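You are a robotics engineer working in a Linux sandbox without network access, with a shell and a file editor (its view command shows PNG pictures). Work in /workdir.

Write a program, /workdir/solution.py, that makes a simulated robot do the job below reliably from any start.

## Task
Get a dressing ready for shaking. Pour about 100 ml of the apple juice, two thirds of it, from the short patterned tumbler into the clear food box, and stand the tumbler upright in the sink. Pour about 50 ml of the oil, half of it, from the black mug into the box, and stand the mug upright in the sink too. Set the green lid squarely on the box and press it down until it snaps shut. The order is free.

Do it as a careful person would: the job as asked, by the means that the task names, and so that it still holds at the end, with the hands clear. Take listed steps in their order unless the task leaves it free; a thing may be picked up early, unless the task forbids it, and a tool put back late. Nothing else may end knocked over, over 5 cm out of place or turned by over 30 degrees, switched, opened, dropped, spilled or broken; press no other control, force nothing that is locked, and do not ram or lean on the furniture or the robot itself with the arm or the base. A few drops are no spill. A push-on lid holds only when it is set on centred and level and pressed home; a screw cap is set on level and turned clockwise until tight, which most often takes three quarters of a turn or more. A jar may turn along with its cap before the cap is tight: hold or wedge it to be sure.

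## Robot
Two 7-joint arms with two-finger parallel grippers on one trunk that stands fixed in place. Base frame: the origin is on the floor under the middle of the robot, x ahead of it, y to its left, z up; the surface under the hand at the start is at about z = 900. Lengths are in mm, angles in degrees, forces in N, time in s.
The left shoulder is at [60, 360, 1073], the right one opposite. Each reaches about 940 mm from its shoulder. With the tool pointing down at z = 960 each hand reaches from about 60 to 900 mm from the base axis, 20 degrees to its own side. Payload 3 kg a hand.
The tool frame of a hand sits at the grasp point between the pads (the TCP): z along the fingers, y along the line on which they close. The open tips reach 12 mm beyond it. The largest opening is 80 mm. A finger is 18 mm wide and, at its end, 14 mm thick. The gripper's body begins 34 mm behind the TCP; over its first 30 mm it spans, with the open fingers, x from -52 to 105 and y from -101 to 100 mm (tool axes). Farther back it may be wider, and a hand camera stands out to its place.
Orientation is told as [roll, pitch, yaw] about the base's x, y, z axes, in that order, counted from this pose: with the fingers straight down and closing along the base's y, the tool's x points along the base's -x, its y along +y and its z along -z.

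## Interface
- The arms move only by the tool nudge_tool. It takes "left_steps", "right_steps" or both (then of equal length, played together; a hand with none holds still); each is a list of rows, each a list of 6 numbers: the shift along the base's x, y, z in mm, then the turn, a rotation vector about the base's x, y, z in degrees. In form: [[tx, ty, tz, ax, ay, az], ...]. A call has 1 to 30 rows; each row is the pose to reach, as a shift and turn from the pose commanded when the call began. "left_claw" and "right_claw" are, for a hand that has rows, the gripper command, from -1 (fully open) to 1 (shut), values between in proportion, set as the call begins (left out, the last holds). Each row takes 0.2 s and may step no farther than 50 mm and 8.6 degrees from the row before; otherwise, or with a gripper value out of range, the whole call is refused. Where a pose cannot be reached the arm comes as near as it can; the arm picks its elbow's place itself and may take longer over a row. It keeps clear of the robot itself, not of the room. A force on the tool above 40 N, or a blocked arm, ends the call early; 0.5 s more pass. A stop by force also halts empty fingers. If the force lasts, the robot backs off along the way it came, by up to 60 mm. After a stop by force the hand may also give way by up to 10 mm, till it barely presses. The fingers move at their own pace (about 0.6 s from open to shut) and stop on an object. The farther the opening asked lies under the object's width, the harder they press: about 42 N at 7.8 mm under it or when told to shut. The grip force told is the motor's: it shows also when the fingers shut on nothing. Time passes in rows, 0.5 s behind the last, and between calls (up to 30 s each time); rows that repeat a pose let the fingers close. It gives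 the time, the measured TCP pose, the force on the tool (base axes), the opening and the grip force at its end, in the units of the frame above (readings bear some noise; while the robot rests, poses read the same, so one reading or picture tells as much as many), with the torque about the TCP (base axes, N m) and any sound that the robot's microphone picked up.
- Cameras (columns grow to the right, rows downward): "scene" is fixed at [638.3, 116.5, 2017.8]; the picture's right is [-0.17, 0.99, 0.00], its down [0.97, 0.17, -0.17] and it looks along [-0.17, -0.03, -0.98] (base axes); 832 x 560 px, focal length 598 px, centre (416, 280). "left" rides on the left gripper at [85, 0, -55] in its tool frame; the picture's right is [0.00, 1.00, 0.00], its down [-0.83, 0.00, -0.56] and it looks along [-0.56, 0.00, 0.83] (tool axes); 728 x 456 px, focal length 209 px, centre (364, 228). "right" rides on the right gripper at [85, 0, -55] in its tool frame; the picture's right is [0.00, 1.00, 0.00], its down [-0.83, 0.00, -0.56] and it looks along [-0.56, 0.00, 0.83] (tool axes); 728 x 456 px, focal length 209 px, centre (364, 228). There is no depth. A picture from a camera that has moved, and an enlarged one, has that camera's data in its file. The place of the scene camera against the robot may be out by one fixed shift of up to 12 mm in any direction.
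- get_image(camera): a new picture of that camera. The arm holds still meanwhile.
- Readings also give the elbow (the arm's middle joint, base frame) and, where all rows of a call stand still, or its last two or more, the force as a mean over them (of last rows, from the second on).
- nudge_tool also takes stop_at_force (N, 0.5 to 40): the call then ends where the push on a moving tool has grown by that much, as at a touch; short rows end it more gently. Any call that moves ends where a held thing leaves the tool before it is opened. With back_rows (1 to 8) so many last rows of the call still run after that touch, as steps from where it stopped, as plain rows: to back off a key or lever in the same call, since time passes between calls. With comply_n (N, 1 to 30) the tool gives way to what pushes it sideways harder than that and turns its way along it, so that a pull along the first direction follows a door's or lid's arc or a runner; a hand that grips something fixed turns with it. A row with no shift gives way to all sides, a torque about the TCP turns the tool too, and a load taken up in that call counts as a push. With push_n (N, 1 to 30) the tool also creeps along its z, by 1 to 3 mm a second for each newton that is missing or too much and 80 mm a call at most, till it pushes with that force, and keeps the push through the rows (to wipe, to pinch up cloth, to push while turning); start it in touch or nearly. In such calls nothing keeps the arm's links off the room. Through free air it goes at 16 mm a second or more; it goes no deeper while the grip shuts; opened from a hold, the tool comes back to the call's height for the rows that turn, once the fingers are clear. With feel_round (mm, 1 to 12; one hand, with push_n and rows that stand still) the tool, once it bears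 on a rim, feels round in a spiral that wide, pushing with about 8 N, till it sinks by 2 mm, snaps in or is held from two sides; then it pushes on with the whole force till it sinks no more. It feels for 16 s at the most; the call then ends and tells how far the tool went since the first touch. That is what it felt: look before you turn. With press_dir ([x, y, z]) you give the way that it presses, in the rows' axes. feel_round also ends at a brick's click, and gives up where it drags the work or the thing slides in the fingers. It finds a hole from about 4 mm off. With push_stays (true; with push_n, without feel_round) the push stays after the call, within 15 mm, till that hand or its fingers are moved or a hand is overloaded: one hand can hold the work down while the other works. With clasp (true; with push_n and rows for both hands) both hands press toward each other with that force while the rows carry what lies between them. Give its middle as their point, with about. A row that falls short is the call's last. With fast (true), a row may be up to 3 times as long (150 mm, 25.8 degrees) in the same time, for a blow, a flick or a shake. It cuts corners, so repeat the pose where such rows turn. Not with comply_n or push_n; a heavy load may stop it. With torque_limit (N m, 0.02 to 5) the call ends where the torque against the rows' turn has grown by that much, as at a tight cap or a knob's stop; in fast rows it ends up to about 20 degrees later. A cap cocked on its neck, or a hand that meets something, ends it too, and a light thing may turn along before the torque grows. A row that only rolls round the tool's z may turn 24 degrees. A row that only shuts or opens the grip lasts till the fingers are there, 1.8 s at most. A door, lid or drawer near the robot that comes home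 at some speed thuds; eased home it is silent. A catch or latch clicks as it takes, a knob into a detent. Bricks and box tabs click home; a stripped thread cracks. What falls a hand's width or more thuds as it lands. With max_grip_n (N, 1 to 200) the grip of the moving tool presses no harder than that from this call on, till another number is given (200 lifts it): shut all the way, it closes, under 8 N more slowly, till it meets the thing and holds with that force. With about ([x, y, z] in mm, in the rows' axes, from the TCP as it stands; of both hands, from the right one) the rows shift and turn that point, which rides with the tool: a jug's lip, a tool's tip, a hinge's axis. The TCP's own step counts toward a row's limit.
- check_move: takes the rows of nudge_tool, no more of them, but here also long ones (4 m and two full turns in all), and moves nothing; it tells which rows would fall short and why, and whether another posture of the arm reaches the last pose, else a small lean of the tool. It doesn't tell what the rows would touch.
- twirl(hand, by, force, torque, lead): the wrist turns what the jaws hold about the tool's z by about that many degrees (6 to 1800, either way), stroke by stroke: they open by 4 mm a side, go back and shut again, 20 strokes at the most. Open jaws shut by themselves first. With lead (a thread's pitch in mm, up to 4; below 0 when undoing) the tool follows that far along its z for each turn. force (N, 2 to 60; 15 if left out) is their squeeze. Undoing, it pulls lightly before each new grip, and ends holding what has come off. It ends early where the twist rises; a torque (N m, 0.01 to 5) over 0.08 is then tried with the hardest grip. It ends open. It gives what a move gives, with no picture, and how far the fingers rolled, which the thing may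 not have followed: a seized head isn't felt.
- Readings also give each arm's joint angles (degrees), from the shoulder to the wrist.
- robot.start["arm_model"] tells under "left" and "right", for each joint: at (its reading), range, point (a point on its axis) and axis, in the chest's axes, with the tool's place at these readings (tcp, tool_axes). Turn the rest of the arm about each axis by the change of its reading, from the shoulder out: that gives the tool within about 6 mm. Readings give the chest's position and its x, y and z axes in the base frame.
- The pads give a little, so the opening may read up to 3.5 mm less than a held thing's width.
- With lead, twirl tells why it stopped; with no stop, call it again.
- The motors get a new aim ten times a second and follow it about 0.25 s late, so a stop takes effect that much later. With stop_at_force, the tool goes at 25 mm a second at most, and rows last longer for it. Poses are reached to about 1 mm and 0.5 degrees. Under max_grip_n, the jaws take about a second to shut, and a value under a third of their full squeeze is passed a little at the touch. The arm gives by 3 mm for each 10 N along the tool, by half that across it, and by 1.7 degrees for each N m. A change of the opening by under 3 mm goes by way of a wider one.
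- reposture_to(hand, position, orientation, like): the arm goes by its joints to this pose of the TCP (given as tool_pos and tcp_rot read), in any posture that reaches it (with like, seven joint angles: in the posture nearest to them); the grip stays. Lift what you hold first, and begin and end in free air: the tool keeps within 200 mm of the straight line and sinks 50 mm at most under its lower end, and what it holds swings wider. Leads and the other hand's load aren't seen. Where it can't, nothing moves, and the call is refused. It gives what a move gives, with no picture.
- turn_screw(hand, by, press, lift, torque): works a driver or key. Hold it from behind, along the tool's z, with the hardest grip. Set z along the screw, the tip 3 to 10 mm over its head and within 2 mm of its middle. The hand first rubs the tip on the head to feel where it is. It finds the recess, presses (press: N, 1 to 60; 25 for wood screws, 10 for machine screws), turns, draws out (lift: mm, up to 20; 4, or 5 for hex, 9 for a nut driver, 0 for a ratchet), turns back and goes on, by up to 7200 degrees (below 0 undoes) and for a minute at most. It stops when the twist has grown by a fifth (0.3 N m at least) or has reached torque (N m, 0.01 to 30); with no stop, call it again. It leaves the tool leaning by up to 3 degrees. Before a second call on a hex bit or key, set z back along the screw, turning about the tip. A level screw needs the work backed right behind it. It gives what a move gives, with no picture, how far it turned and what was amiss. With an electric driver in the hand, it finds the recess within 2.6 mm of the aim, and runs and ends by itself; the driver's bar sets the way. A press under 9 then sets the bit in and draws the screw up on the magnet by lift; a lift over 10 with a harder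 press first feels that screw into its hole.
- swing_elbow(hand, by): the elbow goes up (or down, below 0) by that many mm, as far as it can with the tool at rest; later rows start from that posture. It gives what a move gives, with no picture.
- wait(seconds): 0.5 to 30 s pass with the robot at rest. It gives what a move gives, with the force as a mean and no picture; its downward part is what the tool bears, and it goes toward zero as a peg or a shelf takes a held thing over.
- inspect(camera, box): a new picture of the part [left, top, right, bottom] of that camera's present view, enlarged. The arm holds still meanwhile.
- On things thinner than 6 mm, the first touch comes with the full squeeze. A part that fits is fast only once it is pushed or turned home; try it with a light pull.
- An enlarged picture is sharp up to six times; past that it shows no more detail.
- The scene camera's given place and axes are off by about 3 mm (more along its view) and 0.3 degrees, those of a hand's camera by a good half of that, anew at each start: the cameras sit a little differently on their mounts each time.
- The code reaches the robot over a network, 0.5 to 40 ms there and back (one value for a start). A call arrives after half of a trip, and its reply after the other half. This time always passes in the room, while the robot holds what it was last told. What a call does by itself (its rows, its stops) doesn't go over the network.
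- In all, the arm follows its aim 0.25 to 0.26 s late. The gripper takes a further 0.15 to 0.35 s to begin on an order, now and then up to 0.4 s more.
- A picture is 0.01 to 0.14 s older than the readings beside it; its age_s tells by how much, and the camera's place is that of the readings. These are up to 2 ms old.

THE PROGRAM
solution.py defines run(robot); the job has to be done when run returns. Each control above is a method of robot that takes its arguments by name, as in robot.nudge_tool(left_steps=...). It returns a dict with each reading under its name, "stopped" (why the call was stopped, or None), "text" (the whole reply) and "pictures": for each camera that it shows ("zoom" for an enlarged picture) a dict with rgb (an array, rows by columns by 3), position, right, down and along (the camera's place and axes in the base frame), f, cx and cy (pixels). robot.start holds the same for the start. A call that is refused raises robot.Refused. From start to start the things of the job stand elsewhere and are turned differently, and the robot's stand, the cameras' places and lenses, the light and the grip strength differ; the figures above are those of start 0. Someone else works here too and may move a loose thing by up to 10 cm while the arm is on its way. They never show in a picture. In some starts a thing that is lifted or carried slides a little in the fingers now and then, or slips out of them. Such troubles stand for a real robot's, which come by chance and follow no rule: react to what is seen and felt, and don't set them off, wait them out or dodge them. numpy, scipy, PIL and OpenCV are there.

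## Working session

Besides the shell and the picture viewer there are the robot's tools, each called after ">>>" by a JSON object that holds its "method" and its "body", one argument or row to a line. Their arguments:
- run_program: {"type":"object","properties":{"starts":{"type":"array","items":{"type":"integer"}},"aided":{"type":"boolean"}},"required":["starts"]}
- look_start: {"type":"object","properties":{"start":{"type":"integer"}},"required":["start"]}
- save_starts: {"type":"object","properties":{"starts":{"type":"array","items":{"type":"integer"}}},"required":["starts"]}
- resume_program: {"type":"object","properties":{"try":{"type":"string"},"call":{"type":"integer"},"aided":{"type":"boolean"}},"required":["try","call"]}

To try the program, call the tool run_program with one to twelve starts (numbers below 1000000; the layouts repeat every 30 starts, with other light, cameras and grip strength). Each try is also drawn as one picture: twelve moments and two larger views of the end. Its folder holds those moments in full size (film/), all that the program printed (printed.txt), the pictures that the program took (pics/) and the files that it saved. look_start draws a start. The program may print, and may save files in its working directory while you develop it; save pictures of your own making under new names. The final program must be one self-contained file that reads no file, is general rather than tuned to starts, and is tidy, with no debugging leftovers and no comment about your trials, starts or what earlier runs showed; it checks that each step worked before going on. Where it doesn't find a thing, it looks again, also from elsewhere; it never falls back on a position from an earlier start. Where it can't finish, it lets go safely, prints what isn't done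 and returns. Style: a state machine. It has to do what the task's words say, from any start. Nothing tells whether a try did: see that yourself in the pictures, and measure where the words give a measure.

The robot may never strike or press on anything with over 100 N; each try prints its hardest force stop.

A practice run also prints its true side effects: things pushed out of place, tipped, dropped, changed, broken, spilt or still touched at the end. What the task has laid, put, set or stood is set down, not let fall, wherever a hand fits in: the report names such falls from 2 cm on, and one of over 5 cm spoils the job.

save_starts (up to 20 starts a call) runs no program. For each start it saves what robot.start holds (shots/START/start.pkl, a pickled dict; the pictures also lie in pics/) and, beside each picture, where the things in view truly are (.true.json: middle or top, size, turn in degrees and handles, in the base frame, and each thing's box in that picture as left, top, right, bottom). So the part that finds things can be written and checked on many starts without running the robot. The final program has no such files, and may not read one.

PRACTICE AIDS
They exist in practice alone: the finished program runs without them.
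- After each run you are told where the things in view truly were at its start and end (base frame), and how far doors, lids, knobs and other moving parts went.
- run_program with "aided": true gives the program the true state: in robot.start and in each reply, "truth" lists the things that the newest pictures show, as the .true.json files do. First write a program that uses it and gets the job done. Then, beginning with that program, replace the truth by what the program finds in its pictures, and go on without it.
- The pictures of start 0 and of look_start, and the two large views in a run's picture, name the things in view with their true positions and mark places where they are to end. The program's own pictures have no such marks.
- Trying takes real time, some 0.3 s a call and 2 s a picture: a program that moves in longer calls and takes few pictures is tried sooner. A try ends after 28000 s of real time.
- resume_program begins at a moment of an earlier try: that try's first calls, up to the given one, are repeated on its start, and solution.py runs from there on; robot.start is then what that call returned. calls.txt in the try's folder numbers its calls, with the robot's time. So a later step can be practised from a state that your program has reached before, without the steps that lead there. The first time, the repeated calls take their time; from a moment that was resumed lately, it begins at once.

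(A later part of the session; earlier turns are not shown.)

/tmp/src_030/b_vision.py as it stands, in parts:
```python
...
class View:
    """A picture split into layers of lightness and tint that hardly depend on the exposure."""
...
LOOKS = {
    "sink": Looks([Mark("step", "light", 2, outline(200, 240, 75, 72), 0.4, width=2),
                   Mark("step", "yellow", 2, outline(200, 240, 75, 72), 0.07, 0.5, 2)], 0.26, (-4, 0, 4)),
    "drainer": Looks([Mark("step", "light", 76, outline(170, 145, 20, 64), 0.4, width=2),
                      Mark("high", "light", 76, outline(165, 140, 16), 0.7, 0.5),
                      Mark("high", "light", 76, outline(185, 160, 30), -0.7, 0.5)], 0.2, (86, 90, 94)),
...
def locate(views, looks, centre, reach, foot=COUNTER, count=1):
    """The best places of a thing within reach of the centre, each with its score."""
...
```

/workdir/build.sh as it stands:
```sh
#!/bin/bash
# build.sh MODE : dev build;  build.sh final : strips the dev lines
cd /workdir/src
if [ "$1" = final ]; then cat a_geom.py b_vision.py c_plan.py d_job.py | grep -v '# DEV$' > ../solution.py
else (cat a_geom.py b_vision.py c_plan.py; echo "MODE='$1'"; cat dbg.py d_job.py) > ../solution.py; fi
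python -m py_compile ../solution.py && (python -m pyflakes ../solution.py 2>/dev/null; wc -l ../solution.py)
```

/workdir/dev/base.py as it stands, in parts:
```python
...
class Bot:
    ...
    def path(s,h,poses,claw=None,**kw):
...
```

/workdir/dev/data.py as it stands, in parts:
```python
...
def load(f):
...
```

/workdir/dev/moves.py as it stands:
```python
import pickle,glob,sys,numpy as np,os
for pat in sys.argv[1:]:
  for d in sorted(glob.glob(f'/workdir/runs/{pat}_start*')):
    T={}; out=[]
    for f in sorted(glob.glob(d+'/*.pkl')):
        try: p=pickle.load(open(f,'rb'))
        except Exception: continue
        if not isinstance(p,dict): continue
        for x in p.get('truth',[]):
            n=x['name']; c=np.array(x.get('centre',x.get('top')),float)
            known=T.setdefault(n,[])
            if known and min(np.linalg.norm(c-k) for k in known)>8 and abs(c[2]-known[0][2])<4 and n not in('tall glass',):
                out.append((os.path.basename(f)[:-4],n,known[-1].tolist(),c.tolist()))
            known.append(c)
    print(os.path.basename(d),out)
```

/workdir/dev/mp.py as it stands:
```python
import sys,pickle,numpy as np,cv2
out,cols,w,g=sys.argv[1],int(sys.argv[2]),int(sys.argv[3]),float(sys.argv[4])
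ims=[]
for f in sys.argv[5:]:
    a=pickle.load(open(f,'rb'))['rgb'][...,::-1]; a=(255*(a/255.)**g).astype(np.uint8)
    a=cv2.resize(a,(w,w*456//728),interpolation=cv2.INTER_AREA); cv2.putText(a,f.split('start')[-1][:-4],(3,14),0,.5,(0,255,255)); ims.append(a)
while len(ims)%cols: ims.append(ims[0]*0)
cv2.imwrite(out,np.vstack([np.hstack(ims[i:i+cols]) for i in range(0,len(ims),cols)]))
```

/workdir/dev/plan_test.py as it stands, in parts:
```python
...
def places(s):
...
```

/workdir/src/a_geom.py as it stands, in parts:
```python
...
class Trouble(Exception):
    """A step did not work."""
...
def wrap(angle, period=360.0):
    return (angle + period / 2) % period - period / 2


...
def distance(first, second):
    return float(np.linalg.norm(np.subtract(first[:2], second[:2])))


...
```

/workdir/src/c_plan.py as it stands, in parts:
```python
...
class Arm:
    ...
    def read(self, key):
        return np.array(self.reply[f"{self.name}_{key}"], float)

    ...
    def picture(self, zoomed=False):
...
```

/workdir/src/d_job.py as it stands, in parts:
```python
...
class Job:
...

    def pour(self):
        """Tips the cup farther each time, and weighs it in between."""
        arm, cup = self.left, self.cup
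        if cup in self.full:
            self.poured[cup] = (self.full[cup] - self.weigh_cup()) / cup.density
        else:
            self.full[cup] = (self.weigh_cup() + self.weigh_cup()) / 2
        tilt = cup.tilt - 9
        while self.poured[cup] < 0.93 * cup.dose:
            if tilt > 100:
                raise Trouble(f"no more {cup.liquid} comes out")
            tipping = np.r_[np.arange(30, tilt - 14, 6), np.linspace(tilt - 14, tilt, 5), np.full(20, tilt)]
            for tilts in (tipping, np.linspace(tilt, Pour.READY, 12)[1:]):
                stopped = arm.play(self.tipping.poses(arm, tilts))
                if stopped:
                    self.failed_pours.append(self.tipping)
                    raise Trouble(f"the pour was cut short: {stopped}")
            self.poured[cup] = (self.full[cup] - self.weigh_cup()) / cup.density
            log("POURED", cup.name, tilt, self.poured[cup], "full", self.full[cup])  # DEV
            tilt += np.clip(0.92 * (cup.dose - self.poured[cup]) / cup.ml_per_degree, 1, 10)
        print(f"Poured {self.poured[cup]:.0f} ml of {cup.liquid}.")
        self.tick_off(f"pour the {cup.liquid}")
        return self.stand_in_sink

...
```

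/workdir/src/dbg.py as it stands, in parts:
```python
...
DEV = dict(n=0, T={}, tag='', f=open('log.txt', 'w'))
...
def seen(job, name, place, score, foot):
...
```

```bash
cd /workdir; cat runs/028_start9/printed.txt; grep -n -A22 "== take_lid" runs/028_start9/log.txt | cut -c1-190 | head -40; echo; cat runs/029_start17/printed.txt;  grep -v "seen [123] " runs/029_start17/log.txt | cut -c1-190 | head -50; grep -h "lid touch" runs/02[89]_*/log.txt runs/030*/log.txt | awk '{printf "%s ", $3}'
```

```text
Poured 98 ml of juice.
Poured 52 ml of oil.
lay_lid: the right hand stopped on its way: stopped in row 9 (right hand): the held thing left the tool; the commanded pose is now the measured one
All done.
60:== take_lid 366.5
61-travel [ 452.2 -371.7 1089.2    0.     0.    20. ] [367.  246.  138.1 138.1] [58.1 44.6 42.6 44.1]
62-   seen 15 lid [ 392.  -369.6] 90.0 score 0.64 900.0 err (array([2. , 1.4, 0. ]), 3)
63-   seen 15 lid [ 392.1 -373. ] 90.4 score 0.96 4.56 err (array([ 2.1, -2. ,  0.4]), 3)
64-lidplan [-3.9 -4.  -4.1 -4.1 -0.8 -3.1 -2.  -3.1] (LidPinch(side=-1, sense=1), Place(xy=array([ 379.5, -152.1]), yaw=np.float64(90.0))) [ 99.7  27.1  30.1 105.6 108.5  55.7  61.6  53. ] [
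65-travel [ 434.1 -373.5  989.7   90.5    4.    -2.7] [138.1 123.6 113.2  47.3] [44.1 32.2 26.9 20.7]
66-   seen 16 lid [ 390.9 -367. ] 90.0 score 0.61 stands err (array([0.9, 4. , 0. ]), 3)
67-lid touch -0.88
68-lid width 11.0 LidPinch(side=-1, sense=1)
69-== lay_lid 382.3
70-lidplan [-0.8 -3.1] (LidPinch(side=-1, sense=1), Place(xy=array([ 379.5, -152.1]), yaw=np.float64(90.0))) [ 27.4  34.4  42.4 104.7 108.5  55.7  61.6  53. ] [19.6 19.  19.6 16.2 19.  26.  
71-travel [ 311.5 -127.1 1046.    90.     0.     0. ] [28.8 70.3 69.  60.3] [19.8 18.7 17.7 17.6]
72-  NOTE t 384.7 [] stopped in row 9 (right hand): the held thing left the tool; the commanded pose is now the [ 411.6 -325.3 1062.4]
73-== recover_lid 384.7
74:== take_lid 389.2
75-travel [ 411.6 -264.2 1089.2   90.     0.    20. ] [161.3 138.4 119.3 119.3] [28.4 28.  28.3 29.8]
76-   seen 19 lid [ 442.9 -364.9] 106.5 score 0.61 900.0 err (array([0.9, 2.1, 0.5]), 3)
77-travel [ 442.9 -303.8 1089.2   90.     0.    20. ] [119.3 119.9 126.7 130.6] [29.8 29.9 30.8 31.8]
78-   seen 20 lid [ 442.9 -364.6] 106.5 score 0.62 900.0 err (array([0.9, 2.4, 0.5]), 3)
79-   seen 20 lid [ 444.3 -367.7] 106.52 score 0.97 5.41 err (array([ 2.3, -0.7,  0.5]), 3)
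80-lidplan [-1.8 -1.9 -1.9 -2.  -4.8 -7.2 -6.2 -7.2] (LidPinch(side=1, sense=1), Place(xy=array([ 379.5, -152.1]), yaw=np.float64(90.0))) [125.9  30.3  44.8  96.8 106.7  74.2  81.6  55. ] [1
81-travel [ 404.3 -380.5  989.7  106.4   -4.    -2.7] [130.6 130.8 134.8  75.3] [31.8 22.5 17.8 11.3]
82-   seen 21 lid [ 443.4 -364.1] 104.5 score 0.62 stands err (array([ 1.4,  2.9, -1.5]), 3)
83-lid touch -0.18
84-lid width 11.4 LidPinch(side=1, sense=1)
85-== lay_lid 403.6
86-lidplan [-1.5 -1.5] (LidPinch(side=1, sense=1), Place(xy=array([ 379.5, -152.1]), yaw=np.float64(90.0))) [ 53.8  57.7  68.8  96.8 106.7  74.2  81.6  55. ] [10.1  9.4 10.1 17.2 18.  12.6 1
87-travel [ 447.5 -127.1 1046.    90.     0.     0. ] [ 46.8 211.9 142.1  42.9] [11.5 39.4 44.9 35.3]
88-   seen 22 box [ 382.2 -147.9] 89.4 score 0.44 900.0 err [ 2.2  2.1 -0.6]
89-   seen 22 lid [ 492.5 -120.4] 88.34 score 0.65 0.99 err (array([ 2.5,  2.6, -1.7]), 3)
90-lid set -1.95
91-   LID-BOX 23 a -5.0 v -6.0 z 966.0 dyaw 0.0 tilt 8 lidyaw -90.0
92-== seat_lid 419.8
93-pushed 0.0 False
94-   moved food box [ 380. -150.  930.] -> [ 383. -152.  930.] -91.0 tilt 0
95-   LID-BOX 24 a 1.0 v 0.0 z 961.0 dyaw 0.0 tilt 0 lidyaw -91.0
96-== press_lid 430.4

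aim: the left hand stopped on its way: stopped in row 9 (left hand): the held thing left the tool; the commanded pose is now the measured one
Poured 94 ml of juice.
Poured 54 ml of oil.
All done.
== survey 0.0
travel [ 330. -640. 1280.    0.    0.    0.] [327.1 329.6 349.5 367. ] [61.1 52.9 52.8 58.3]
== next_thing 9.0
== take_cup 9.0
travel [ 672.    56.6 1189.2 -120.     0.    20. ] [186.7 134.6 134.8 136.5] [48.6 29.2 25.  30.9]
   seen 4 tumbler [703.7 107.4] 0.0 score 0.6 900.0 err [ 1.7 -1.6]
   seen 5 bottle [627.1 171.7] 0.0 score 0.33 900.0 err [ 1.1 -2.3]
   seen 5 bottle [665.  155.3] 0.0 score 0.18 900.0 err [ 39.  -18.7]
   seen 5 bottle [704.5 105.9] 0.0 score 0.17 900.0 err [ 78.5 -68.1]
   seen 5 glass [760.1 172.2] 0.0 score 0.56 900.0 err [ 0.1 -2.8]
   seen 5 glass [859.5 176.2] 0.0 score 0.4 900.0 err [-0.5 -1.8]
   seen 5 glass [587.4 178.2] 0.0 score 0.13 900.0 err [-172.6    3.2]
   seen 5 drainer [ 748.6 -128.9] 90.0 score 0.51 900.0 err [ 0.6 -1.9]
pinch tumbler 315 [ 729.8   81.3  970.  -135.7   -5.1   17. ] -0.62 -0.62 -0.94
   seen 6 tumbler [704. 108.] 0.0 score 0.52 stands err [ 2. -1.]
   seen 7 tumbler [703.7 108. ] 0.0 score 0.49 stands err [ 1.7 -1. ]
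== aim 30.2
pour 188.1 45 -0.18 [ 1.1 32.5 63.  43.1 41.4 44.1] [30.1 36.  52.2 52.5 55.9 60.6] [ 527.1    2.2 1110.  -129.9    4.2   25.6]
travel [ 410.  -106.6 1068.  -135.7   -5.1   17. ] [ 1.1 35.5 79.  38. ] [30.1 34.  48.5 49.1]
  NOTE t 33.0 [] stopped in row 9 (left hand): the held thing left the tool; the commanded pose is now the  [ 662.9   43.4 1107.1]
   moved dish brush [539. 125. 922.] -> [540. 128. 922.] -24.0 tilt 149
   moved dish drainer [ 748. -127.  950.] -> [ 749. -133.  950.] -90.0 tilt 0
== recover_cup 33.0
== take_cup 37.7
travel [ 610.    12.9 1189.2 -150.     0.    20. ] [ 98.9 100.8 119.7 140.1] [36.  36.8 42.2 45.4]
   seen 10 tumbler [748.9  79.4] 0.0 score 0.48 900.0 err [ 0.9 -3.6]
travel [ 696.    48.9 1189.2 -150.     0.    20. ] [140.1 124.  119.2 119.2] [45.5 41.7 36.  36. ]
   seen 11 tumbler [748.9  80.9] 0.0 score 0.61 900.0 err [ 0.9 -2.1]
   seen 12 bottle [626.9 172.7] 0.0 score 0.33 900.0 err [ 0.9 -1.3]
   seen 12 bottle [665.1 137.6] 0.0 score 0.21 900.0 err [ 39.1 -36.4]
   seen 12 bottle [757.4  82.7] 0.0 score 0.18 900.0 err [131.4 -91.3]
   seen 12 glass [759.9 171.8] 0.0 score 0.45 900.0 err [-0.1 -3.2]
   seen 12 glass [859.8 175.3] 0.0 score 0.37 900.0 err [-0.2 -2.7]
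   seen 12 glass [779.7 219.6] 0.0 score 0.17 900.0 err [19.7 44.6]
   seen 12 drainer [ 749.2 -134. ] 90.0 score 0.46 900.0 err [ 0.2 -1. ]
pinch tumbler 170 [712.5  87.3 970.  -99.3   5.1  17. ] -1.22 -1.22 -1.84
   seen 13 tumbler [748.9  81.5] 0.0 score 0.56 stands err [ 0.9 -1.5]
   seen 14 tumbler [749.8  81.8] 0.0 score 0.42 stands err [ 1.8 -1.2]
== aim 53.5
pour 8.1 45 -0.19 [  7.   40.4 100.3  42.9  41.3  43.8] [27.9 30.5 44.4 49.  45.7 25.9] [ 582.6   25.2 1160.  -113.6   -3.8    8.1]
travel [ 456.7 -149.4 1068.  -129.3    5.1   17. ] [ 6.6 35.7 62.  53.8] [35.5 38.2 47.3 47.8]
   INHAND patterned tumbler [-7.6 35.4 29.8] tilt 1
   seen 15 box [499.4 -60.5] 8.1 score 0.5 900.0 err [ 1.4 -2.5  0.1]
pour 8.1 45 -0.1 [54.6 69.4 62.8 42.9 41.3 43.8] [47.6 47.8 50.1 52.9 45.3 24.7] [ 455.1  -95.  1110.  -128.6   -3.8    8.1]
== pour 61.7
POURED tumbler 61.0 52.44 full 484.71
POURED tumbler 70.51 93.61 full 484.71
== stand_in_sink 142.0
set Place(xy=array([595.6, 391.6]), yaw=np.float64(140.0)) -0.69 [31.  46.7 22.2 22.2 22.2] [52.4 37.9 39.8 60.4 61.8] [ 426.5  161.3 1066.5  -43.6   -3.8    8.1] [619.4 363.3 820.   40.7   
floor 10.0
-0.18 -0.08 -0.38 -0.88 -0.18 -0.08 -0.38 -0.18 -0.38 -0.28 0.22 -0.38 -0.18 3.62 -0.28 0.12 -0.38 -0.38 0.22 -0.08 -0.28 3.52 -0.08 
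```

```bash
cd /workdir; python - <<'EOF'
s=open('dev/moves.py').read()
s=s.replace("    T={}; out=[]\n","""    T={}; out=[]; n0=int(d.split('start')[-1])
    import json
    for c in ['scene','left','right']:
        f=f'/workdir/shots/{n0}/pics/000_{c}.true.json'
        if not os.path.exists(f): f=f'/workdir/shots/{n0%30}/pics/000_{c}.true.json'
        for th in json.load(open(f))['things']: T[th['name']]=[np.array(th.get('centre',th.get('top')),float)]
""")
open('dev/moves.py','w').write(s)
EOF
python dev/moves.py 02[5-9] 030 | cut -c1-330 | grep -v '\[\]$'
```

```text
028_start9 [('17_lay_lid', 'lid', [390.0, -371.0, 913.0], [442.0, -367.0, 913.0])]
029_start17 [('08_aim', 'patterned tumbler', [702.0, 109.0, 946.0], [748.0, 83.0, 946.0]), ('26_seat_lid', 'food box', [498.0, -58.0, 930.0], [507.0, -61.0, 930.0])]
```

```bash
cd /workdir; ls runs/02[4-7]*/*_pour.pkl 2>/dev/null | head -30; ls runs | tr '\n' ' ' | cut -c1-1500
```

```text
runs/027_start2/12_pour.pkl
runs/027_start2/19_pour.pkl
runs/027_start4/12_pour.pkl
runs/027_start4/19_pour.pkl
runs/027_start5/12_pour.pkl
runs/027_start5/19_pour.pkl
003_start0 004_start0 005_start0 006_start0 007_start0 008_start0 009_start0 010_start0 011_start0 012_start1 012_start10 012_start11 012_start12 012_start2 012_start3 012_start4 012_start5 012_start6 012_start7 012_start8 012_start9 013_start0 013_start1 013_start2 013_start3 014_start0 014_start1 014_start2 014_start3 015_start4 015_start5 015_start6 015_start7 016_start4 017_start4 018_start10 018_start11 018_start12 018_start13 018_start14 018_start15 018_start16 018_start17 018_start4 018_start7 018_start8 018_start9 019_start16 020_start16 021_start16 022_start16 023_start16 024_start16 025_start0 025_start1 025_start2 025_start3 026_start0 026_start1 026_start2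 026_start3 027_start2 027_start4 027_start5 027_start6 028_start6 028_start7 028_start8 028_start9 029_start10 029_start11 029_start12 029_start13 029_start14 029_start15 029_start17 029_start18 030_start14 030_start19 030_start20 030_start21 030_start22 030_start23 030_start24 030_start25 030_start26 030_start4 031_start14 032_start14 033_start14 034_start14 035_start14 
```

```bash
cd /workdir; python dev/mp.py /tmp/m.png 3 480 0.8 runs/027_start[245]/*_pour.pkl
```

```text
(no output)
```

View /tmp/m.png

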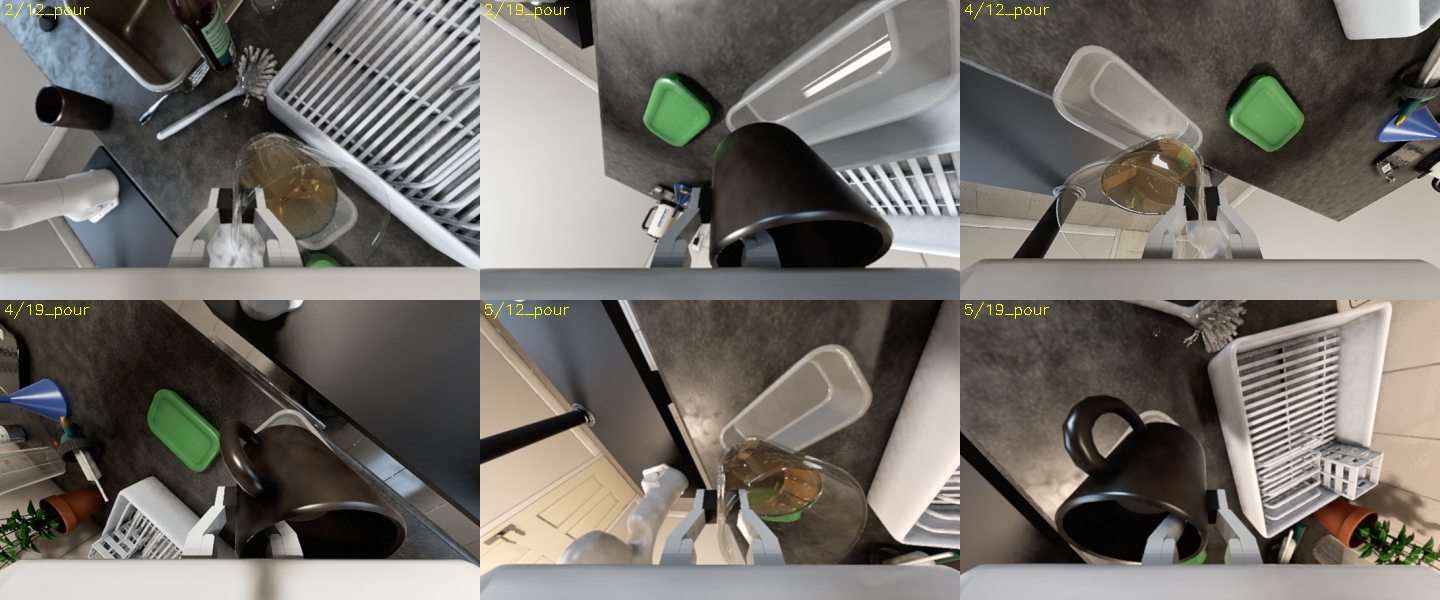

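```bash
cd /workdir; sed -n 76,84p runs/030_start14/calls.txt | cut -c1-260; echo; sed -n 14,24p runs/029_start17/calls.txt | cut -c1-260; cat > /tmp/rb.py <<'EOF'
import pickle,glob,sys
src=''.join(open(f'/workdir/src/{f}.py').read() for f in ('a_geom','b_vision','c_plan')); exec(src)
np.set_printoptions(precision=1, suppress=True, linewidth=200)
for f in sorted(glob.glob(sys.argv[1])):
    p=pickle.load(open(f,'rb')); v=View(p)
    b=None
    for g in sorted(glob.glob(f.rsplit('/',1)[0]+'/*.pkl')):
        if g>f: break
        for t in pickle.load(open(g,'rb'))['truth']:
            if t['name']=='food box': b=t
    c=np.array(b['centre'][:2],float)
    print(f[-26:],[(pl.xy-c,round(wrap(pl.yaw-b['yaw'],180)),round(s,2)) for pl,s in locate([v],LOOKS['box'],c,125,count=2)])
EOF
python /tmp/rb.py 'runs/027_*/*_pour.pkl'
```

```text
76 388.2 s nudge_tool
77 390.6 s nudge_tool
78 390.6 s get_image
79 390.6 s get_image
80 392.8 s nudge_tool
81 394.3 s nudge_tool
82 395.4 s nudge_tool
83 397.1 s nudge_tool
84 397.1 s inspect

14 23.7 s get_image
15 26.9 s nudge_tool
16 28.8 s nudge_tool
17 30.2 s nudge_tool
18 33.0 s nudge_tool
19 33.0 s get_image
20 33.1 s get_image
21 35.0 s nudge_tool
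22 36.6 s nudge_tool
23 37.7 s nudge_tool
24 39.5 s nudge_tool
uns/027_start2/12_pour.pkl [(array([109.2,  50. ]), 6, 0.23), (array([125.3,  -2.7]), -86, 0.21)]
uns/027_start2/19_pour.pkl [(array([-2.7,  3. ]), 0, 0.25), (array([60.4, 29.2]), -84, 0.21)]
uns/027_start4/12_pour.pkl [(array([ 2.1, -2.1]), 0, 0.39), (array([-26.5,  39.6]), 89, 0.23)]
uns/027_start4/19_pour.pkl [(array([  76.5, -128.6]), 8, 0.2), (array([-30.7,  16.7]), 10, 0.17)]
uns/027_start5/12_pour.pkl [(array([ 0.3, -0.9]), 1, 0.35), (array([-95.3, -44.3]), 61, 0.2)]
uns/027_start5/19_pour.pkl [(array([122.9, -83. ]), 62, 0.21), (array([-29.2,  75.3]), -9, 0.16)]
```

```bash
cd /workdir; python - <<'EOF'
p='src/d_job.py'; s=open(p).read()
s=s.replace('''    def pour(self):
''','''    def check_box(self):
        """The cup may hide the box by now, so only seeing it somewhere else counts."""
        box = self.room.places["box"]
        found, score = locate([self.left.picture()], LOOKS["box"], box.xy, 125)[0]
        seen(self, "box", found, score, "CHECK")  # DEV
        if score > 0.8 * LOOKS["box"].sure and distance(found.xy, box.xy) > 15:
            raise Trouble("the box is no longer where it was")

    def pour(self):
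''')
s=s.replace('''        tilt = cup.tilt - 9
''','''        if not self.failures:
            self.check_box()
        tilt = cup.tilt - 9
''')
open(p,'w').write(s)
EOF
./build.sh full; rm -rf /tmp/src_036; cp -r src /tmp/src_036
```

```text
1525 ../solution.py
```

>>> {"method": "run_program", "body": {
  "starts": [27,28,29,44,41,33,43,35,49,52,30,31],
  "aided": true
}}

```text
start 27: the program ran to its end; ended at 455 s after 99 calls; force stops 0; side effects: none; picture: runs/036_start27/film.png
truly, at the start (base frame, mm): patterned tumbler middle [752.0, 9.0, 946.0], turned -78.0 degrees; food box middle [426.0, -175.0, 930.0], turned 141.0 degrees; sink bowl top [721.0, 358.0, 750.0], turned -90.0 degrees; mug middle [451.0, 285.0, 941.0], turned 180.0 degrees; lid middle [490.0, -371.0, 913.0], turned -90.0 degrees; table fork middle [549.0, 112.0, 907.0], turned -17.0 degrees; beer bottle middle [676.0, 74.0, 1004.0], turned -90.0 degrees; dish drainer middle [798.0, -227.0, 950.0], turned -90.0 degrees; dish brush middle [589.0, 25.0, 922.0], turned -24.0 degrees; relief valve middle [728.0, -613.0, 960.0], slid to -0.0 (shut 0.0, open 8.0); sprayer pump head middle [739.0, -522.0, 945.0], turned -5.0 degrees; sprayer plunger middle [715.0, -629.0, 928.0], slid to 0.0 (shut 0.0, open 85.0); tall glass middle [810.0, 75.0, 964.0], turned -82.0 degrees
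truly, at the end (base frame, mm): patterned tumbler middle [643.0, 293.0, 796.0], turned 61.0 degrees; food box middle [422.0, -175.0, 930.0], turned 139.0 degrees; sink bowl top [721.0, 358.0, 750.0], turned -90.0 degrees; mug middle [663.0, 455.0, 791.0], turned 59.0 degrees; sink plug middle [465.0, 580.0, 913.0], turned -90.0 degrees; spoon middle [475.0, 750.0, 909.0], turned -78.0 degrees
truly, parts that move: relief valve slides from 0 (shut) to 8 (open) mm: -0 at the start, -0 to -0 on the way, -0 at the end; sprayer plunger slides from 0 (shut) to 85 (open) mm: 0 at the start, 0 to 0 on the way, 0 at the end; soap pump slides from 0 (shut) to 11 (open) mm: -0 at the start, -0 to -0 on the way, -0 at the end; tap lever turns from 0 (shut) to 40 (open) degrees: 0 at the start, 0 to 0 on the way, 0 at the end; thumb lever turns from 0 (shut) to 14 (open) degrees: -0 at the start, -0 to -0 on the way, -0 at the end
Poured 100 ml of juice.
Poured 52 ml of oil.
All done.

start 28: the program ran to its end; ended at 391 s after 93 calls; force stops 0; side effects: none; picture: runs/036_start28/film.png
truly, at the start (base frame, mm): patterned tumbler middle [802.0, 59.0, 946.0], turned -78.0 degrees; food box middle [572.0, -141.0, 930.0], turned 11.0 degrees; sink bowl top [771.0, 408.0, 750.0], turned -90.0 degrees; mug middle [468.0, 360.0, 941.0], turned 127.0 degrees; lid middle [540.0, -321.0, 913.0], turned -90.0 degrees; table fork middle [599.0, 162.0, 907.0], turned -17.0 degrees; beer bottle middle [726.0, 124.0, 1004.0], turned -90.0 degrees; dish brush middle [639.0, 75.0, 922.0], turned -24.0 degrees; dish drainer middle [848.0, -177.0, 950.0], turned -90.0 degrees; sink plug middle [515.0, 630.0, 913.0], turned -90.0 degrees; tall glass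 middle [860.0, 125.0, 964.0], turned -82.0 degrees
truly, at the end (base frame, mm): patterned tumbler middle [690.0, 341.0, 796.0], turned 145.0 degrees; food box middle [573.0, -139.0, 930.0], turned 10.0 degrees; sink bowl top [771.0, 408.0, 750.0], turned -90.0 degrees; mug middle [710.0, 506.0, 791.0], turned 68.0 degrees; sink plug middle [515.0, 630.0, 913.0], turned -90.0 degrees; table fork middle [599.0, 162.0, 907.0], turned -17.0 degrees
truly, parts that move: soap pump slides from 0 (shut) to 11 (open) mm: -0 at the start, -0 to -0 on the way, -0 at the end; mixer tap spout turns from 0 (shut) to 60 (open) degrees: 24 at the start, 24 to 24 on the way, 24 at the end; relief valve slides from 0 (shut) to 8 (open) mm: -0 at the start, -0 to -0 on the way, -0 at the end; sprayer plunger slides from 0 (shut) to 85 (open) mm: 0 at the start, 0 to 0 on the way, 0 at the end; thumb lever turns from 0 (shut) to 14 (open) degrees: -0 at the start, -0 to -0 on the way, -0 at the end
Poured 98 ml of juice.
Poured 48 ml of oil.
All done.

start 29: the program ran to its end; ended at 430 s after 96 calls; force stops 0; side effects: none; picture: runs/036_start29/film.png
truly, at the start (base frame, mm): patterned tumbler middle [652.0, 9.0, 946.0], turned -78.0 degrees; food box middle [433.0, -162.0, 930.0], turned 10.0 degrees; sink bowl top [621.0, 358.0, 750.0], turned -90.0 degrees; mug middle [333.0, 281.0, 941.0], turned -135.0 degrees; beer bottle middle [576.0, 74.0, 1004.0], turned -90.0 degrees; dish drainer middle [698.0, -227.0, 950.0], turned -90.0 degrees; table fork middle [449.0, 112.0, 907.0], turned -17.0 degrees; tall glass middle [710.0, 75.0, 964.0], turned -82.0 degrees; dish brush middle [489.0, 25.0, 922.0], turned -24.0 degrees; lid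 middle [390.0, -371.0, 913.0], turned -90.0 degrees; mixer tap spout middle [829.0, 478.0, 1170.0], turned to 24.0 degrees (shut 0.0, open 60.0); soap pump middle [868.0, 127.0, 1056.0], slid to -0.0 (shut 0.0, open 11.0)
truly, at the end (base frame, mm): patterned tumbler middle [542.0, 294.0, 796.0], turned -59.0 degrees; food box middle [436.0, -164.0, 930.0], turned 11.0 degrees; sink bowl top [621.0, 358.0, 750.0], turned -90.0 degrees; mug middle [552.0, 459.0, 791.0], turned -173.0 degrees; sink plug middle [365.0, 580.0, 913.0], turned -90.0 degrees; mixer tap spout middle [829.0, 478.0, 1170.0], turned to 24.0 degrees (shut 0.0, open 60.0); spoon middle [375.0, 750.0, 909.0], turned -78.0 degrees; beer bottle middle [576.0, 74.0, 1004.0], turned -90.0 degrees; table fork middle [449.0, 112.0, 907.0], turned -17.0 degrees
truly, parts that move: mixer tap spout turns from 0 (shut) to 60 (open) degrees: 24 at the start, 24 to 24 on the way, 24 at the end; soap pump slides from 0 (shut) to 11 (open) mm: -0 at the start, -0 to -0 on the way, -0 at the end; relief valve slides from 0 (shut) to 8 (open) mm: -0 at the start, -0 to -0 on the way, -0 at the end; tap lever turns from 0 (shut) to 40 (open) degrees: 0 at the start, 0 to 0 on the way, 0 at the end; sprayer plunger slides from 0 (shut) to 85 (open) mm: 0 at the start, 0 to 0 on the way, 0 at the end
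Poured 100 ml of juice.
Poured 58 ml of oil.
All done.

start 44: the program ran to its end; ended at 434 s after 96 calls; force stops 0; side effects: none; picture: runs/036_start44/film.png
truly, at the start (base frame, mm): patterned tumbler middle [652.0, 59.0, 946.0], turned -78.0 degrees; food box middle [329.0, -173.0, 930.0], turned 0.0 degrees; sink bowl top [621.0, 408.0, 750.0], turned -90.0 degrees; mug middle [325.0, 323.0, 941.0], turned -3.0 degrees; beer bottle middle [576.0, 124.0, 1004.0], turned -90.0 degrees; table fork middle [449.0, 162.0, 907.0], turned -17.0 degrees; tall glass middle [710.0, 125.0, 964.0], turned -82.0 degrees; dish brush middle [489.0, 75.0, 922.0], turned -24.0 degrees; soap pump middle [868.0, 177.0, 1056.0], slid to -0.0 (shut 0.0, open 11.0); tall glass middle [810.0, 128.0, 964.0], turned -65.0 degrees; lid middle [390.0, -321.0, 913.0], turned -90.0 degrees; pump collar middle [872.0, 181.0, 973.0], turned -86.0 degrees; dish drainer middle [698.0, -177.0, 950.0], turned -90.0 degrees; soap dispenser middle [872.0, 181.0, 965.0], turned -86.0 degrees
truly, at the end (base frame, mm): patterned tumbler middle [568.0, 301.0, 796.0], turned 70.0 degrees; food box middle [326.0, -171.0, 930.0], turned 1.0 degrees; sink bowl top [621.0, 408.0, 750.0], turned -90.0 degrees; mug middle [554.0, 473.0, 791.0], turned 24.0 degrees; sink plug middle [365.0, 630.0, 913.0], turned -90.0 degrees; beer bottle middle [576.0, 124.0, 1004.0], turned -90.0 degrees; table fork middle [449.0, 162.0, 907.0], turned -17.0 degrees; relief valve middle [628.0, -563.0, 960.0], slid to -0.0 (shut 0.0, open 8.0); funnel middle [605.0, -715.0, 962.0], turned -90.0 degrees
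truly, parts that move: soap pump slides from 0 (shut) to 11 (open) mm: -0 at the start, -0 to -0 on the way, -0 at the end; relief valve slides from 0 (shut) to 8 (open) mm: -0 at the start, -0 to -0 on the way, -0 at the end; mixer tap spout turns from 0 (shut) to 60 (open) degrees: 24 at the start, 24 to 24 on the way, 24 at the end; tap lever turns from 0 (shut) to 40 (open) degrees: 0 at the start, 0 to 0 on the way, 0 at the end; sprayer plunger slides from 0 (shut) to 85 (open) mm: 0 at the start, 0 to 0 on the way, 0 at the end; thumb lever turns from 0 (shut) to 14 (open) degrees: -0 at the start, -0 to -0 on the way, -0 at the end
Poured 95 ml of juice.
Poured 47 ml of oil.
All done.

start 41: the program ran to its end; ended at 463 s after 114 calls; force stops 0; side effects: none; picture: runs/036_start41/film.png
truly, at the start (base frame, mm): patterned tumbler middle [702.0, 109.0, 946.0], turned -78.0 degrees; food box middle [424.0, -92.0, 930.0], turned -159.0 degrees; sink bowl top [671.0, 458.0, 750.0], turned -90.0 degrees; mug middle [344.0, 463.0, 941.0], turned 14.0 degrees; beer bottle middle [626.0, 174.0, 1004.0], turned -90.0 degrees; table fork middle [499.0, 212.0, 907.0], turned -17.0 degrees; tall glass middle [760.0, 175.0, 964.0], turned -82.0 degrees; dish brush middle [539.0, 125.0, 922.0], turned -24.0 degrees; sink plug middle [415.0, 680.0, 913.0], turned -90.0 degrees; mixer tap spout middle [879.0, 578.0, 1170.0], turned to 24.0 degrees (shut 0.0, open 60.0); lid middle [440.0, -271.0, 913.0], turned -90.0 degrees
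truly, at the end (base frame, mm): patterned tumbler middle [630.0, 354.0, 796.0], turned -162.0 degrees; food box middle [419.0, -90.0, 930.0], turned -157.0 degrees; sink bowl top [671.0, 458.0, 750.0], turned -90.0 degrees; mug middle [606.0, 513.0, 791.0], turned -14.0 degrees; table fork middle [499.0, 212.0, 907.0], turned -17.0 degrees; beer bottle middle [626.0, 174.0, 1004.0], turned -90.0 degrees; sink plug middle [415.0, 680.0, 913.0], turned -90.0 degrees
truly, parts that move: mixer tap spout turns from 0 (shut) to 60 (open) degrees: 24 at the start, 24 to 24 on the way, 24 at the end; relief valve slides from 0 (shut) to 8 (open) mm: -0 at the start, -0 to -0 on the way, -0 at the end; soap pump slides from 0 (shut) to 11 (open) mm: -0 at the start, -0 to -0 on the way, -0 at the end; sprayer plunger slides from 0 (shut) to 85 (open) mm: 0 at the start, 0 to 0 on the way, 0 at the end; tap lever turns from 0 (shut) to 40 (open) degrees: 0 at the start, 0 to 0 on the way, 0 at the end; thumb lever turns from 0 (shut) to 14 (open) degrees: -0 at the start, -0 to -0 on the way, -0 at the end
aim: the left hand stopped on its way: stopped in row 7 (left hand): the held thing left the tool; the commanded pose is now the measured one
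Poured 102 ml of juice.
Poured 47 ml of oil.
All done.

start 33: the program ran to its end; ended at 512 s after 137 calls; force stops 0; side effects: none; picture: runs/036_start33/film.png
truly, at the start (base frame, mm): patterned tumbler middle [752.0, 9.0, 946.0], turned -78.0 degrees; food box middle [427.0, -178.0, 930.0], turned 38.0 degrees; sink bowl top [721.0, 358.0, 750.0], turned -90.0 degrees; mug middle [384.0, 431.0, 941.0], turned -150.0 degrees; beer bottle middle [676.0, 74.0, 1004.0], turned -90.0 degrees; table fork middle [549.0, 112.0, 907.0], turned -17.0 degrees; lid middle [490.0, -371.0, 913.0], turned -90.0 degrees; dish brush middle [589.0, 25.0, 922.0], turned -24.0 degrees; dish drainer middle [798.0, -227.0, 950.0], turned -90.0 degrees; tall glass middle [810.0, 75.0, 964.0], turned -82.0 degrees
truly, at the end (base frame, mm): patterned tumbler middle [670.0, 252.0, 796.0], turned -155.0 degrees; food box middle [427.0, -178.0, 930.0], turned 38.0 degrees; sink bowl top [721.0, 358.0, 750.0], turned -90.0 degrees; mug middle [641.0, 433.0, 791.0], turned -145.0 degrees; sink plug middle [465.0, 580.0, 913.0], turned -90.0 degrees; spoon middle [475.0, 750.0, 909.0], turned -78.0 degrees
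truly, parts that move: soap pump slides from 0 (shut) to 11 (open) mm: -0 at the start, -0 to -0 on the way, -0 at the end; mixer tap spout turns from 0 (shut) to 60 (open) degrees: 24 at the start, 24 to 24 on the way, 24 at the end; tap lever turns from 0 (shut) to 40 (open) degrees: 0 at the start, 0 to 0 on the way, 0 at the end; relief valve slides from 0 (shut) to 8 (open) mm: -0 at the start, -0 to -0 on the way, -0 at the end; sprayer plunger slides from 0 (shut) to 85 (open) mm: 0 at the start, 0 to 0 on the way, 0 at the end; thumb lever turns from 0 (shut) to 14 (open) degrees: -0 at the start, -0 to -0 on the way, -0 at the end
Poured 107 ml of juice.
Poured 59 ml of oil.
lay_lid: the right hand stopped on its way: stopped in row 6 (right hand): the held thing left the tool; the commanded pose is now the measured one
take_lid: the fingers did not meet the lid where they should
take_lid: the lid's outline is not to be made out
take_lid: the lid's outline is not to be made out
take_lid: the lid's outline is not to be made out
Not done: snap the lid on

start 43: the program ran to its end; ended at 436 s after 98 calls; force stops 0; side effects: none; picture: runs/036_start43/film.png
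truly, at the start (base frame, mm): patterned tumbler middle [752.0, 9.0, 946.0], turned -78.0 degrees; food box middle [459.0, -195.0, 930.0], turned -174.0 degrees; sink bowl top [721.0, 358.0, 750.0], turned -90.0 degrees; mug middle [411.0, 416.0, 941.0], turned -64.0 degrees; dish drainer middle [798.0, -227.0, 950.0], turned -90.0 degrees; beer bottle middle [676.0, 74.0, 1004.0], turned -90.0 degrees; dish brush middle [589.0, 25.0, 922.0], turned -24.0 degrees; lid middle [490.0, -371.0, 913.0], turned -90.0 degrees; mixer tap spout middle [929.0, 478.0, 1170.0], turned to 24.0 degrees (shut 0.0, open 60.0); table fork middle [549.0, 112.0, 907.0], turned -17.0 degrees; tall glass middle [810.0, 75.0, 964.0], turned -82.0 degrees; soap pump middle [968.0, 127.0, 1056.0], slid to -0.0 (shut 0.0, open 11.0); chequered chopping board middle [1027.0, 291.0, 1072.0], turned -90.0 degrees; pump collar middle [972.0, 130.0, 973.0], turned -86.0 degrees; tall glass middle [910.0, 78.0, 964.0], turned -65.0 degrees
truly, at the end (base frame, mm): patterned tumbler middle [671.0, 251.0, 796.0], turned -157.0 degrees; food box middle [456.0, -198.0, 930.0], turned -175.0 degrees; sink bowl top [721.0, 358.0, 750.0], turned -90.0 degrees; mug middle [656.0, 453.0, 791.0], turned -147.0 degrees; sink plug middle [465.0, 580.0, 913.0], turned -90.0 degrees; spoon middle [475.0, 750.0, 909.0], turned -78.0 degrees
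truly, parts that move: mixer tap spout turns from 0 (shut) to 60 (open) degrees: 24 at the start, 24 to 24 on the way, 24 at the end; soap pump slides from 0 (shut) to 11 (open) mm: -0 at the start, -0 to -0 on the way, -0 at the end; tap lever turns from 0 (shut) to 40 (open) degrees: 0 at the start, 0 to 0 on the way, 0 at the end; sprayer plunger slides from 0 (shut) to 85 (open) mm: 0 at the start, 0 to 0 on the way, 0 at the end; thumb lever turns from 0 (shut) to 14 (open) degrees: -0 at the start, -0 to -0 on the way, -0 at the end; relief valve slides from 0 (shut) to 8 (open) mm: -0 at the start, -0 to -0 on the way, -0 at the end
Poured 99 ml of juice.
Poured 50 ml of oil.
All done.

start 35: the program ran to its end; ended at 441 s after 97 calls; force stops 0; side effects: none; picture: runs/036_start35/film.png
truly, at the start (base frame, mm): patterned tumbler middle [752.0, 109.0, 946.0], turned -78.0 degrees; food box middle [505.0, -72.0, 930.0], turned -150.0 degrees; sink bowl top [721.0, 458.0, 750.0], turned -90.0 degrees; mug middle [464.0, 457.0, 941.0], turned -150.0 degrees; lid middle [490.0, -271.0, 913.0], turned -90.0 degrees; dish brush middle [589.0, 125.0, 922.0], turned -24.0 degrees; beer bottle middle [676.0, 174.0, 1004.0], turned -90.0 degrees; table fork middle [549.0, 212.0, 907.0], turned -17.0 degrees; dish drainer middle [798.0, -127.0, 950.0], turned -90.0 degrees
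truly, at the end (base frame, mm): patterned tumbler middle [638.0, 392.0, 796.0], turned 66.0 degrees; food box middle [504.0, -76.0, 930.0], turned -150.0 degrees; sink bowl top [721.0, 458.0, 750.0], turned -90.0 degrees; mug middle [659.0, 555.0, 791.0], turned 67.0 degrees; table fork middle [549.0, 212.0, 907.0], turned -17.0 degrees; sink plug middle [465.0, 680.0, 913.0], turned -90.0 degrees; beer bottle middle [676.0, 174.0, 1004.0], turned -90.0 degrees
truly, parts that move: soap pump slides from 0 (shut) to 11 (open) mm: -0 at the start, -0 to -0 on the way, -0 at the end; relief valve slides from 0 (shut) to 8 (open) mm: -0 at the start, -0 to -0 on the way, -0 at the end; sprayer plunger slides from 0 (shut) to 85 (open) mm: 0 at the start, 0 to 0 on the way, 0 at the end; tap lever turns from 0 (shut) to 40 (open) degrees: 0 at the start, 0 to 0 on the way, 0 at the end; mixer tap spout turns from 0 (shut) to 60 (open) degrees: 24 at the start, 24 to 24 on the way, 24 at the end; thumb lever turns from 0 (shut) to 14 (open) degrees: -0 at the start, -0 to -0 on the way, -0 at the end
Poured 108 ml of juice.
Poured 53 ml of oil.
All done.

start 49: the program ran to its end; ended at 385 s after 93 calls; force stops 0; side effects: none; picture: runs/036_start49/film.png
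truly, at the start (base frame, mm): patterned tumbler middle [652.0, 59.0, 946.0], turned -78.0 degrees; food box middle [432.0, -124.0, 930.0], turned 159.0 degrees; sink bowl top [621.0, 408.0, 750.0], turned -90.0 degrees; mug middle [359.0, 513.0, 941.0], turned -28.0 degrees; beer bottle middle [576.0, 124.0, 1004.0], turned -90.0 degrees; dish drainer middle [698.0, -177.0, 950.0], turned -90.0 degrees; table fork middle [449.0, 162.0, 907.0], turned -17.0 degrees; dish brush middle [489.0, 75.0, 922.0], turned -24.0 degrees; lid middle [390.0, -321.0, 913.0], turned -90.0 degrees; tall glass middle [710.0, 125.0, 964.0], turned -82.0 degrees; mixer tap spout middle [829.0, 528.0, 1170.0], turned to 24.0 degrees (shut 0.0, open 60.0)
truly, at the end (base frame, mm): patterned tumbler middle [543.0, 346.0, 796.0], turned -55.0 degrees; food box middle [432.0, -128.0, 930.0], turned 163.0 degrees; sink bowl top [621.0, 408.0, 750.0], turned -90.0 degrees; mug middle [554.0, 509.0, 791.0], turned -163.0 degrees; sink plug middle [365.0, 630.0, 913.0], turned -90.0 degrees; beer bottle middle [576.0, 124.0, 1004.0], turned -90.0 degrees; table fork middle [449.0, 162.0, 907.0], turned -17.0 degrees; relief valve middle [628.0, -563.0, 960.0], slid to -0.0 (shut 0.0, open 8.0); funnel middle [605.0, -715.0, 962.0], turned -90.0 degrees
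truly, parts that move: mixer tap spout turns from 0 (shut) to 60 (open) degrees: 24 at the start, 24 to 24 on the way, 24 at the end; relief valve slides from 0 (shut) to 8 (open) mm: -0 at the start, -0 to -0 on the way, -0 at the end; soap pump slides from 0 (shut) to 11 (open) mm: -0 at the start, -0 to -0 on the way, -0 at the end; tap lever turns from 0 (shut) to 40 (open) degrees: 0 at the start, 0 to 0 on the way, 0 at the end; sprayer plunger slides from 0 (shut) to 85 (open) mm: 0 at the start, 0 to 0 on the way, 0 at the end; thumb lever turns from 0 (shut) to 14 (open) degrees: -0 at the start, -0 to -0 on the way, -0 at the end
Poured 94 ml of juice.
Poured 48 ml of oil.
All done.

start 52: the program ran to its end; ended at 379 s after 92 calls; force stops 0; side effects: none; picture: runs/036_start52/film.png
truly, at the start (base frame, mm): patterned tumbler middle [702.0, 109.0, 946.0], turned -78.0 degrees; food box middle [452.0, -86.0, 930.0], turned 155.0 degrees; sink bowl top [671.0, 458.0, 750.0], turned -90.0 degrees; mug middle [405.0, 454.0, 941.0], turned -162.0 degrees; beer bottle middle [626.0, 174.0, 1004.0], turned -90.0 degrees; dish drainer middle [748.0, -127.0, 950.0], turned -90.0 degrees; dish brush middle [539.0, 125.0, 922.0], turned -24.0 degrees; lid middle [440.0, -271.0, 913.0], turned -90.0 degrees; tall glass middle [760.0, 175.0, 964.0], turned -82.0 degrees; mixer tap spout middle [879.0, 578.0, 1170.0], turned to 24.0 degrees (shut 0.0, open 60.0); soap pump middle [918.0, 227.0, 1056.0], slid to -0.0 (shut 0.0, open 11.0); table fork middle [499.0, 212.0, 907.0], turned -17.0 degrees; pump collar middle [922.0, 231.0, 973.0], turned -86.0 degrees; chequered chopping board middle [977.0, 391.0, 1072.0], turned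 -90.0 degrees; tall glass middle [860.0, 178.0, 964.0], turned -65.0 degrees
truly, at the end (base frame, mm): patterned tumbler middle [596.0, 391.0, 796.0], turned -59.0 degrees; food box middle [454.0, -90.0, 930.0], turned 156.0 degrees; sink bowl top [671.0, 458.0, 750.0], turned -90.0 degrees; mug middle [610.0, 555.0, 791.0], turned 74.0 degrees; table fork middle [499.0, 212.0, 907.0], turned -17.0 degrees; beer bottle middle [626.0, 174.0, 1004.0], turned -90.0 degrees; sink plug middle [415.0, 680.0, 913.0], turned -90.0 degrees
truly, parts that move: mixer tap spout turns from 0 (shut) to 60 (open) degrees: 24 at the start, 24 to 24 on the way, 24 at the end; soap pump slides from 0 (shut) to 11 (open) mm: -0 at the start, -0 to -0 on the way, -0 at the end; relief valve slides from 0 (shut) to 8 (open) mm: -0 at the start, -0 to -0 on the way, -0 at the end; tap lever turns from 0 (shut) to 40 (open) degrees: 0 at the start, 0 to 0 on the way, 0 at the end; sprayer plunger slides from 0 (shut) to 85 (open) mm: 0 at the start, 0 to 0 on the way, 0 at the end
Poured 97 ml of juice.
Poured 47 ml of oil.
All done.

start 30: the program ran to its end; ended at 394 s after 94 calls; force stops 0; side effects: none; picture: runs/036_start30/film.png
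truly, at the start (base frame, mm): patterned tumbler middle [752.0, 59.0, 946.0], turned -78.0 degrees; food box middle [477.0, -135.0, 930.0], turned 19.0 degrees; sink bowl top [721.0, 408.0, 750.0], turned -90.0 degrees; mug middle [379.0, 406.0, 941.0], turned -174.0 degrees; beer bottle middle [676.0, 124.0, 1004.0], turned -90.0 degrees; table fork middle [549.0, 162.0, 907.0], turned -17.0 degrees; lid middle [490.0, -321.0, 913.0], turned -90.0 degrees; dish brush middle [589.0, 75.0, 922.0], turned -24.0 degrees; tall glass middle [810.0, 125.0, 964.0], turned -82.0 degrees
truly, at the end (base frame, mm): patterned tumbler middle [641.0, 343.0, 796.0], turned 83.0 degrees; food box middle [475.0, -138.0, 930.0], turned 18.0 degrees; sink bowl top [721.0, 408.0, 750.0], turned -90.0 degrees; mug middle [679.0, 525.0, 791.0], turned 42.0 degrees; sink plug middle [465.0, 630.0, 913.0], turned -90.0 degrees; table fork middle [549.0, 162.0, 907.0], turned -17.0 degrees; beer bottle middle [676.0, 124.0, 1004.0], turned -90.0 degrees
truly, parts that move: soap pump slides from 0 (shut) to 11 (open) mm: -0 at the start, -0 to -0 on the way, -0 at the end; tap lever turns from 0 (shut) to 40 (open) degrees: 0 at the start, 0 to 0 on the way, 0 at the end; mixer tap spout turns from 0 (shut) to 60 (open) degrees: 24 at the start, 24 to 24 on the way, 24 at the end; sprayer plunger slides from 0 (shut) to 85 (open) mm: 0 at the start, 0 to 0 on the way, 0 at the end; thumb lever turns from 0 (shut) to 14 (open) degrees: -0 at the start, -0 to -0 on the way, -0 at the end
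Poured 95 ml of juice.
Poured 47 ml of oil.
All done.

start 31: the program ran to its end; ended at 412 s after 95 calls; force stops 0; side effects: none; picture: runs/036_start31/film.png
truly, at the start (base frame, mm): patterned tumbler middle [652.0, 59.0, 946.0], turned -78.0 degrees; food box middle [434.0, -132.0, 930.0], turned -91.0 degrees; sink bowl top [621.0, 408.0, 750.0], turned -90.0 degrees; mug middle [318.0, 503.0, 941.0], turned 179.0 degrees; beer bottle middle [576.0, 124.0, 1004.0], turned -90.0 degrees; mixer tap spout middle [829.0, 528.0, 1170.0], turned to 24.0 degrees (shut 0.0, open 60.0); table fork middle [449.0, 162.0, 907.0], turned -17.0 degrees; dish brush middle [489.0, 75.0, 922.0], turned -24.0 degrees; tall glass middle [710.0, 125.0, 964.0], turned -82.0 degrees; dish drainer middle [698.0, -177.0, 950.0], turned -90.0 degrees; lid middle [390.0, -321.0, 913.0], turned -90.0 degrees
truly, at the end (base frame, mm): patterned tumbler middle [569.0, 295.0, 796.0], turned 89.0 degrees; food box middle [431.0, -136.0, 930.0], turned -89.0 degrees; sink bowl top [621.0, 408.0, 750.0], turned -90.0 degrees; mug middle [583.0, 521.0, 791.0], turned 39.0 degrees; sink plug middle [365.0, 630.0, 913.0], turned -90.0 degrees; mixer tap spout middle [829.0, 528.0, 1170.0], turned to 24.0 degrees (shut 0.0, open 60.0); beer bottle middle [576.0, 124.0, 1004.0], turned -90.0 degrees; table fork middle [449.0, 162.0, 907.0], turned -17.0 degrees; funnel middle [605.0, -715.0, 962.0], turned -90.0 degrees
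truly, parts that move: mixer tap spout turns from 0 (shut) to 60 (open) degrees: 24 at the start, 24 to 24 on the way, 24 at the end; relief valve slides from 0 (shut) to 8 (open) mm: -0 at the start, -0 to -0 on the way, -0 at the end; soap pump slides from 0 (shut) to 11 (open) mm: -0 at the start, -0 to -0 on the way, -0 at the end; tap lever turns from 0 (shut) to 40 (open) degrees: 0 at the start, 0 to 0 on the way, 0 at the end; sprayer plunger slides from 0 (shut) to 85 (open) mm: 0 at the start, 0 to 0 on the way, 0 at the end
Poured 104 ml of juice.
Poured 55 ml of oil.
All done.
```

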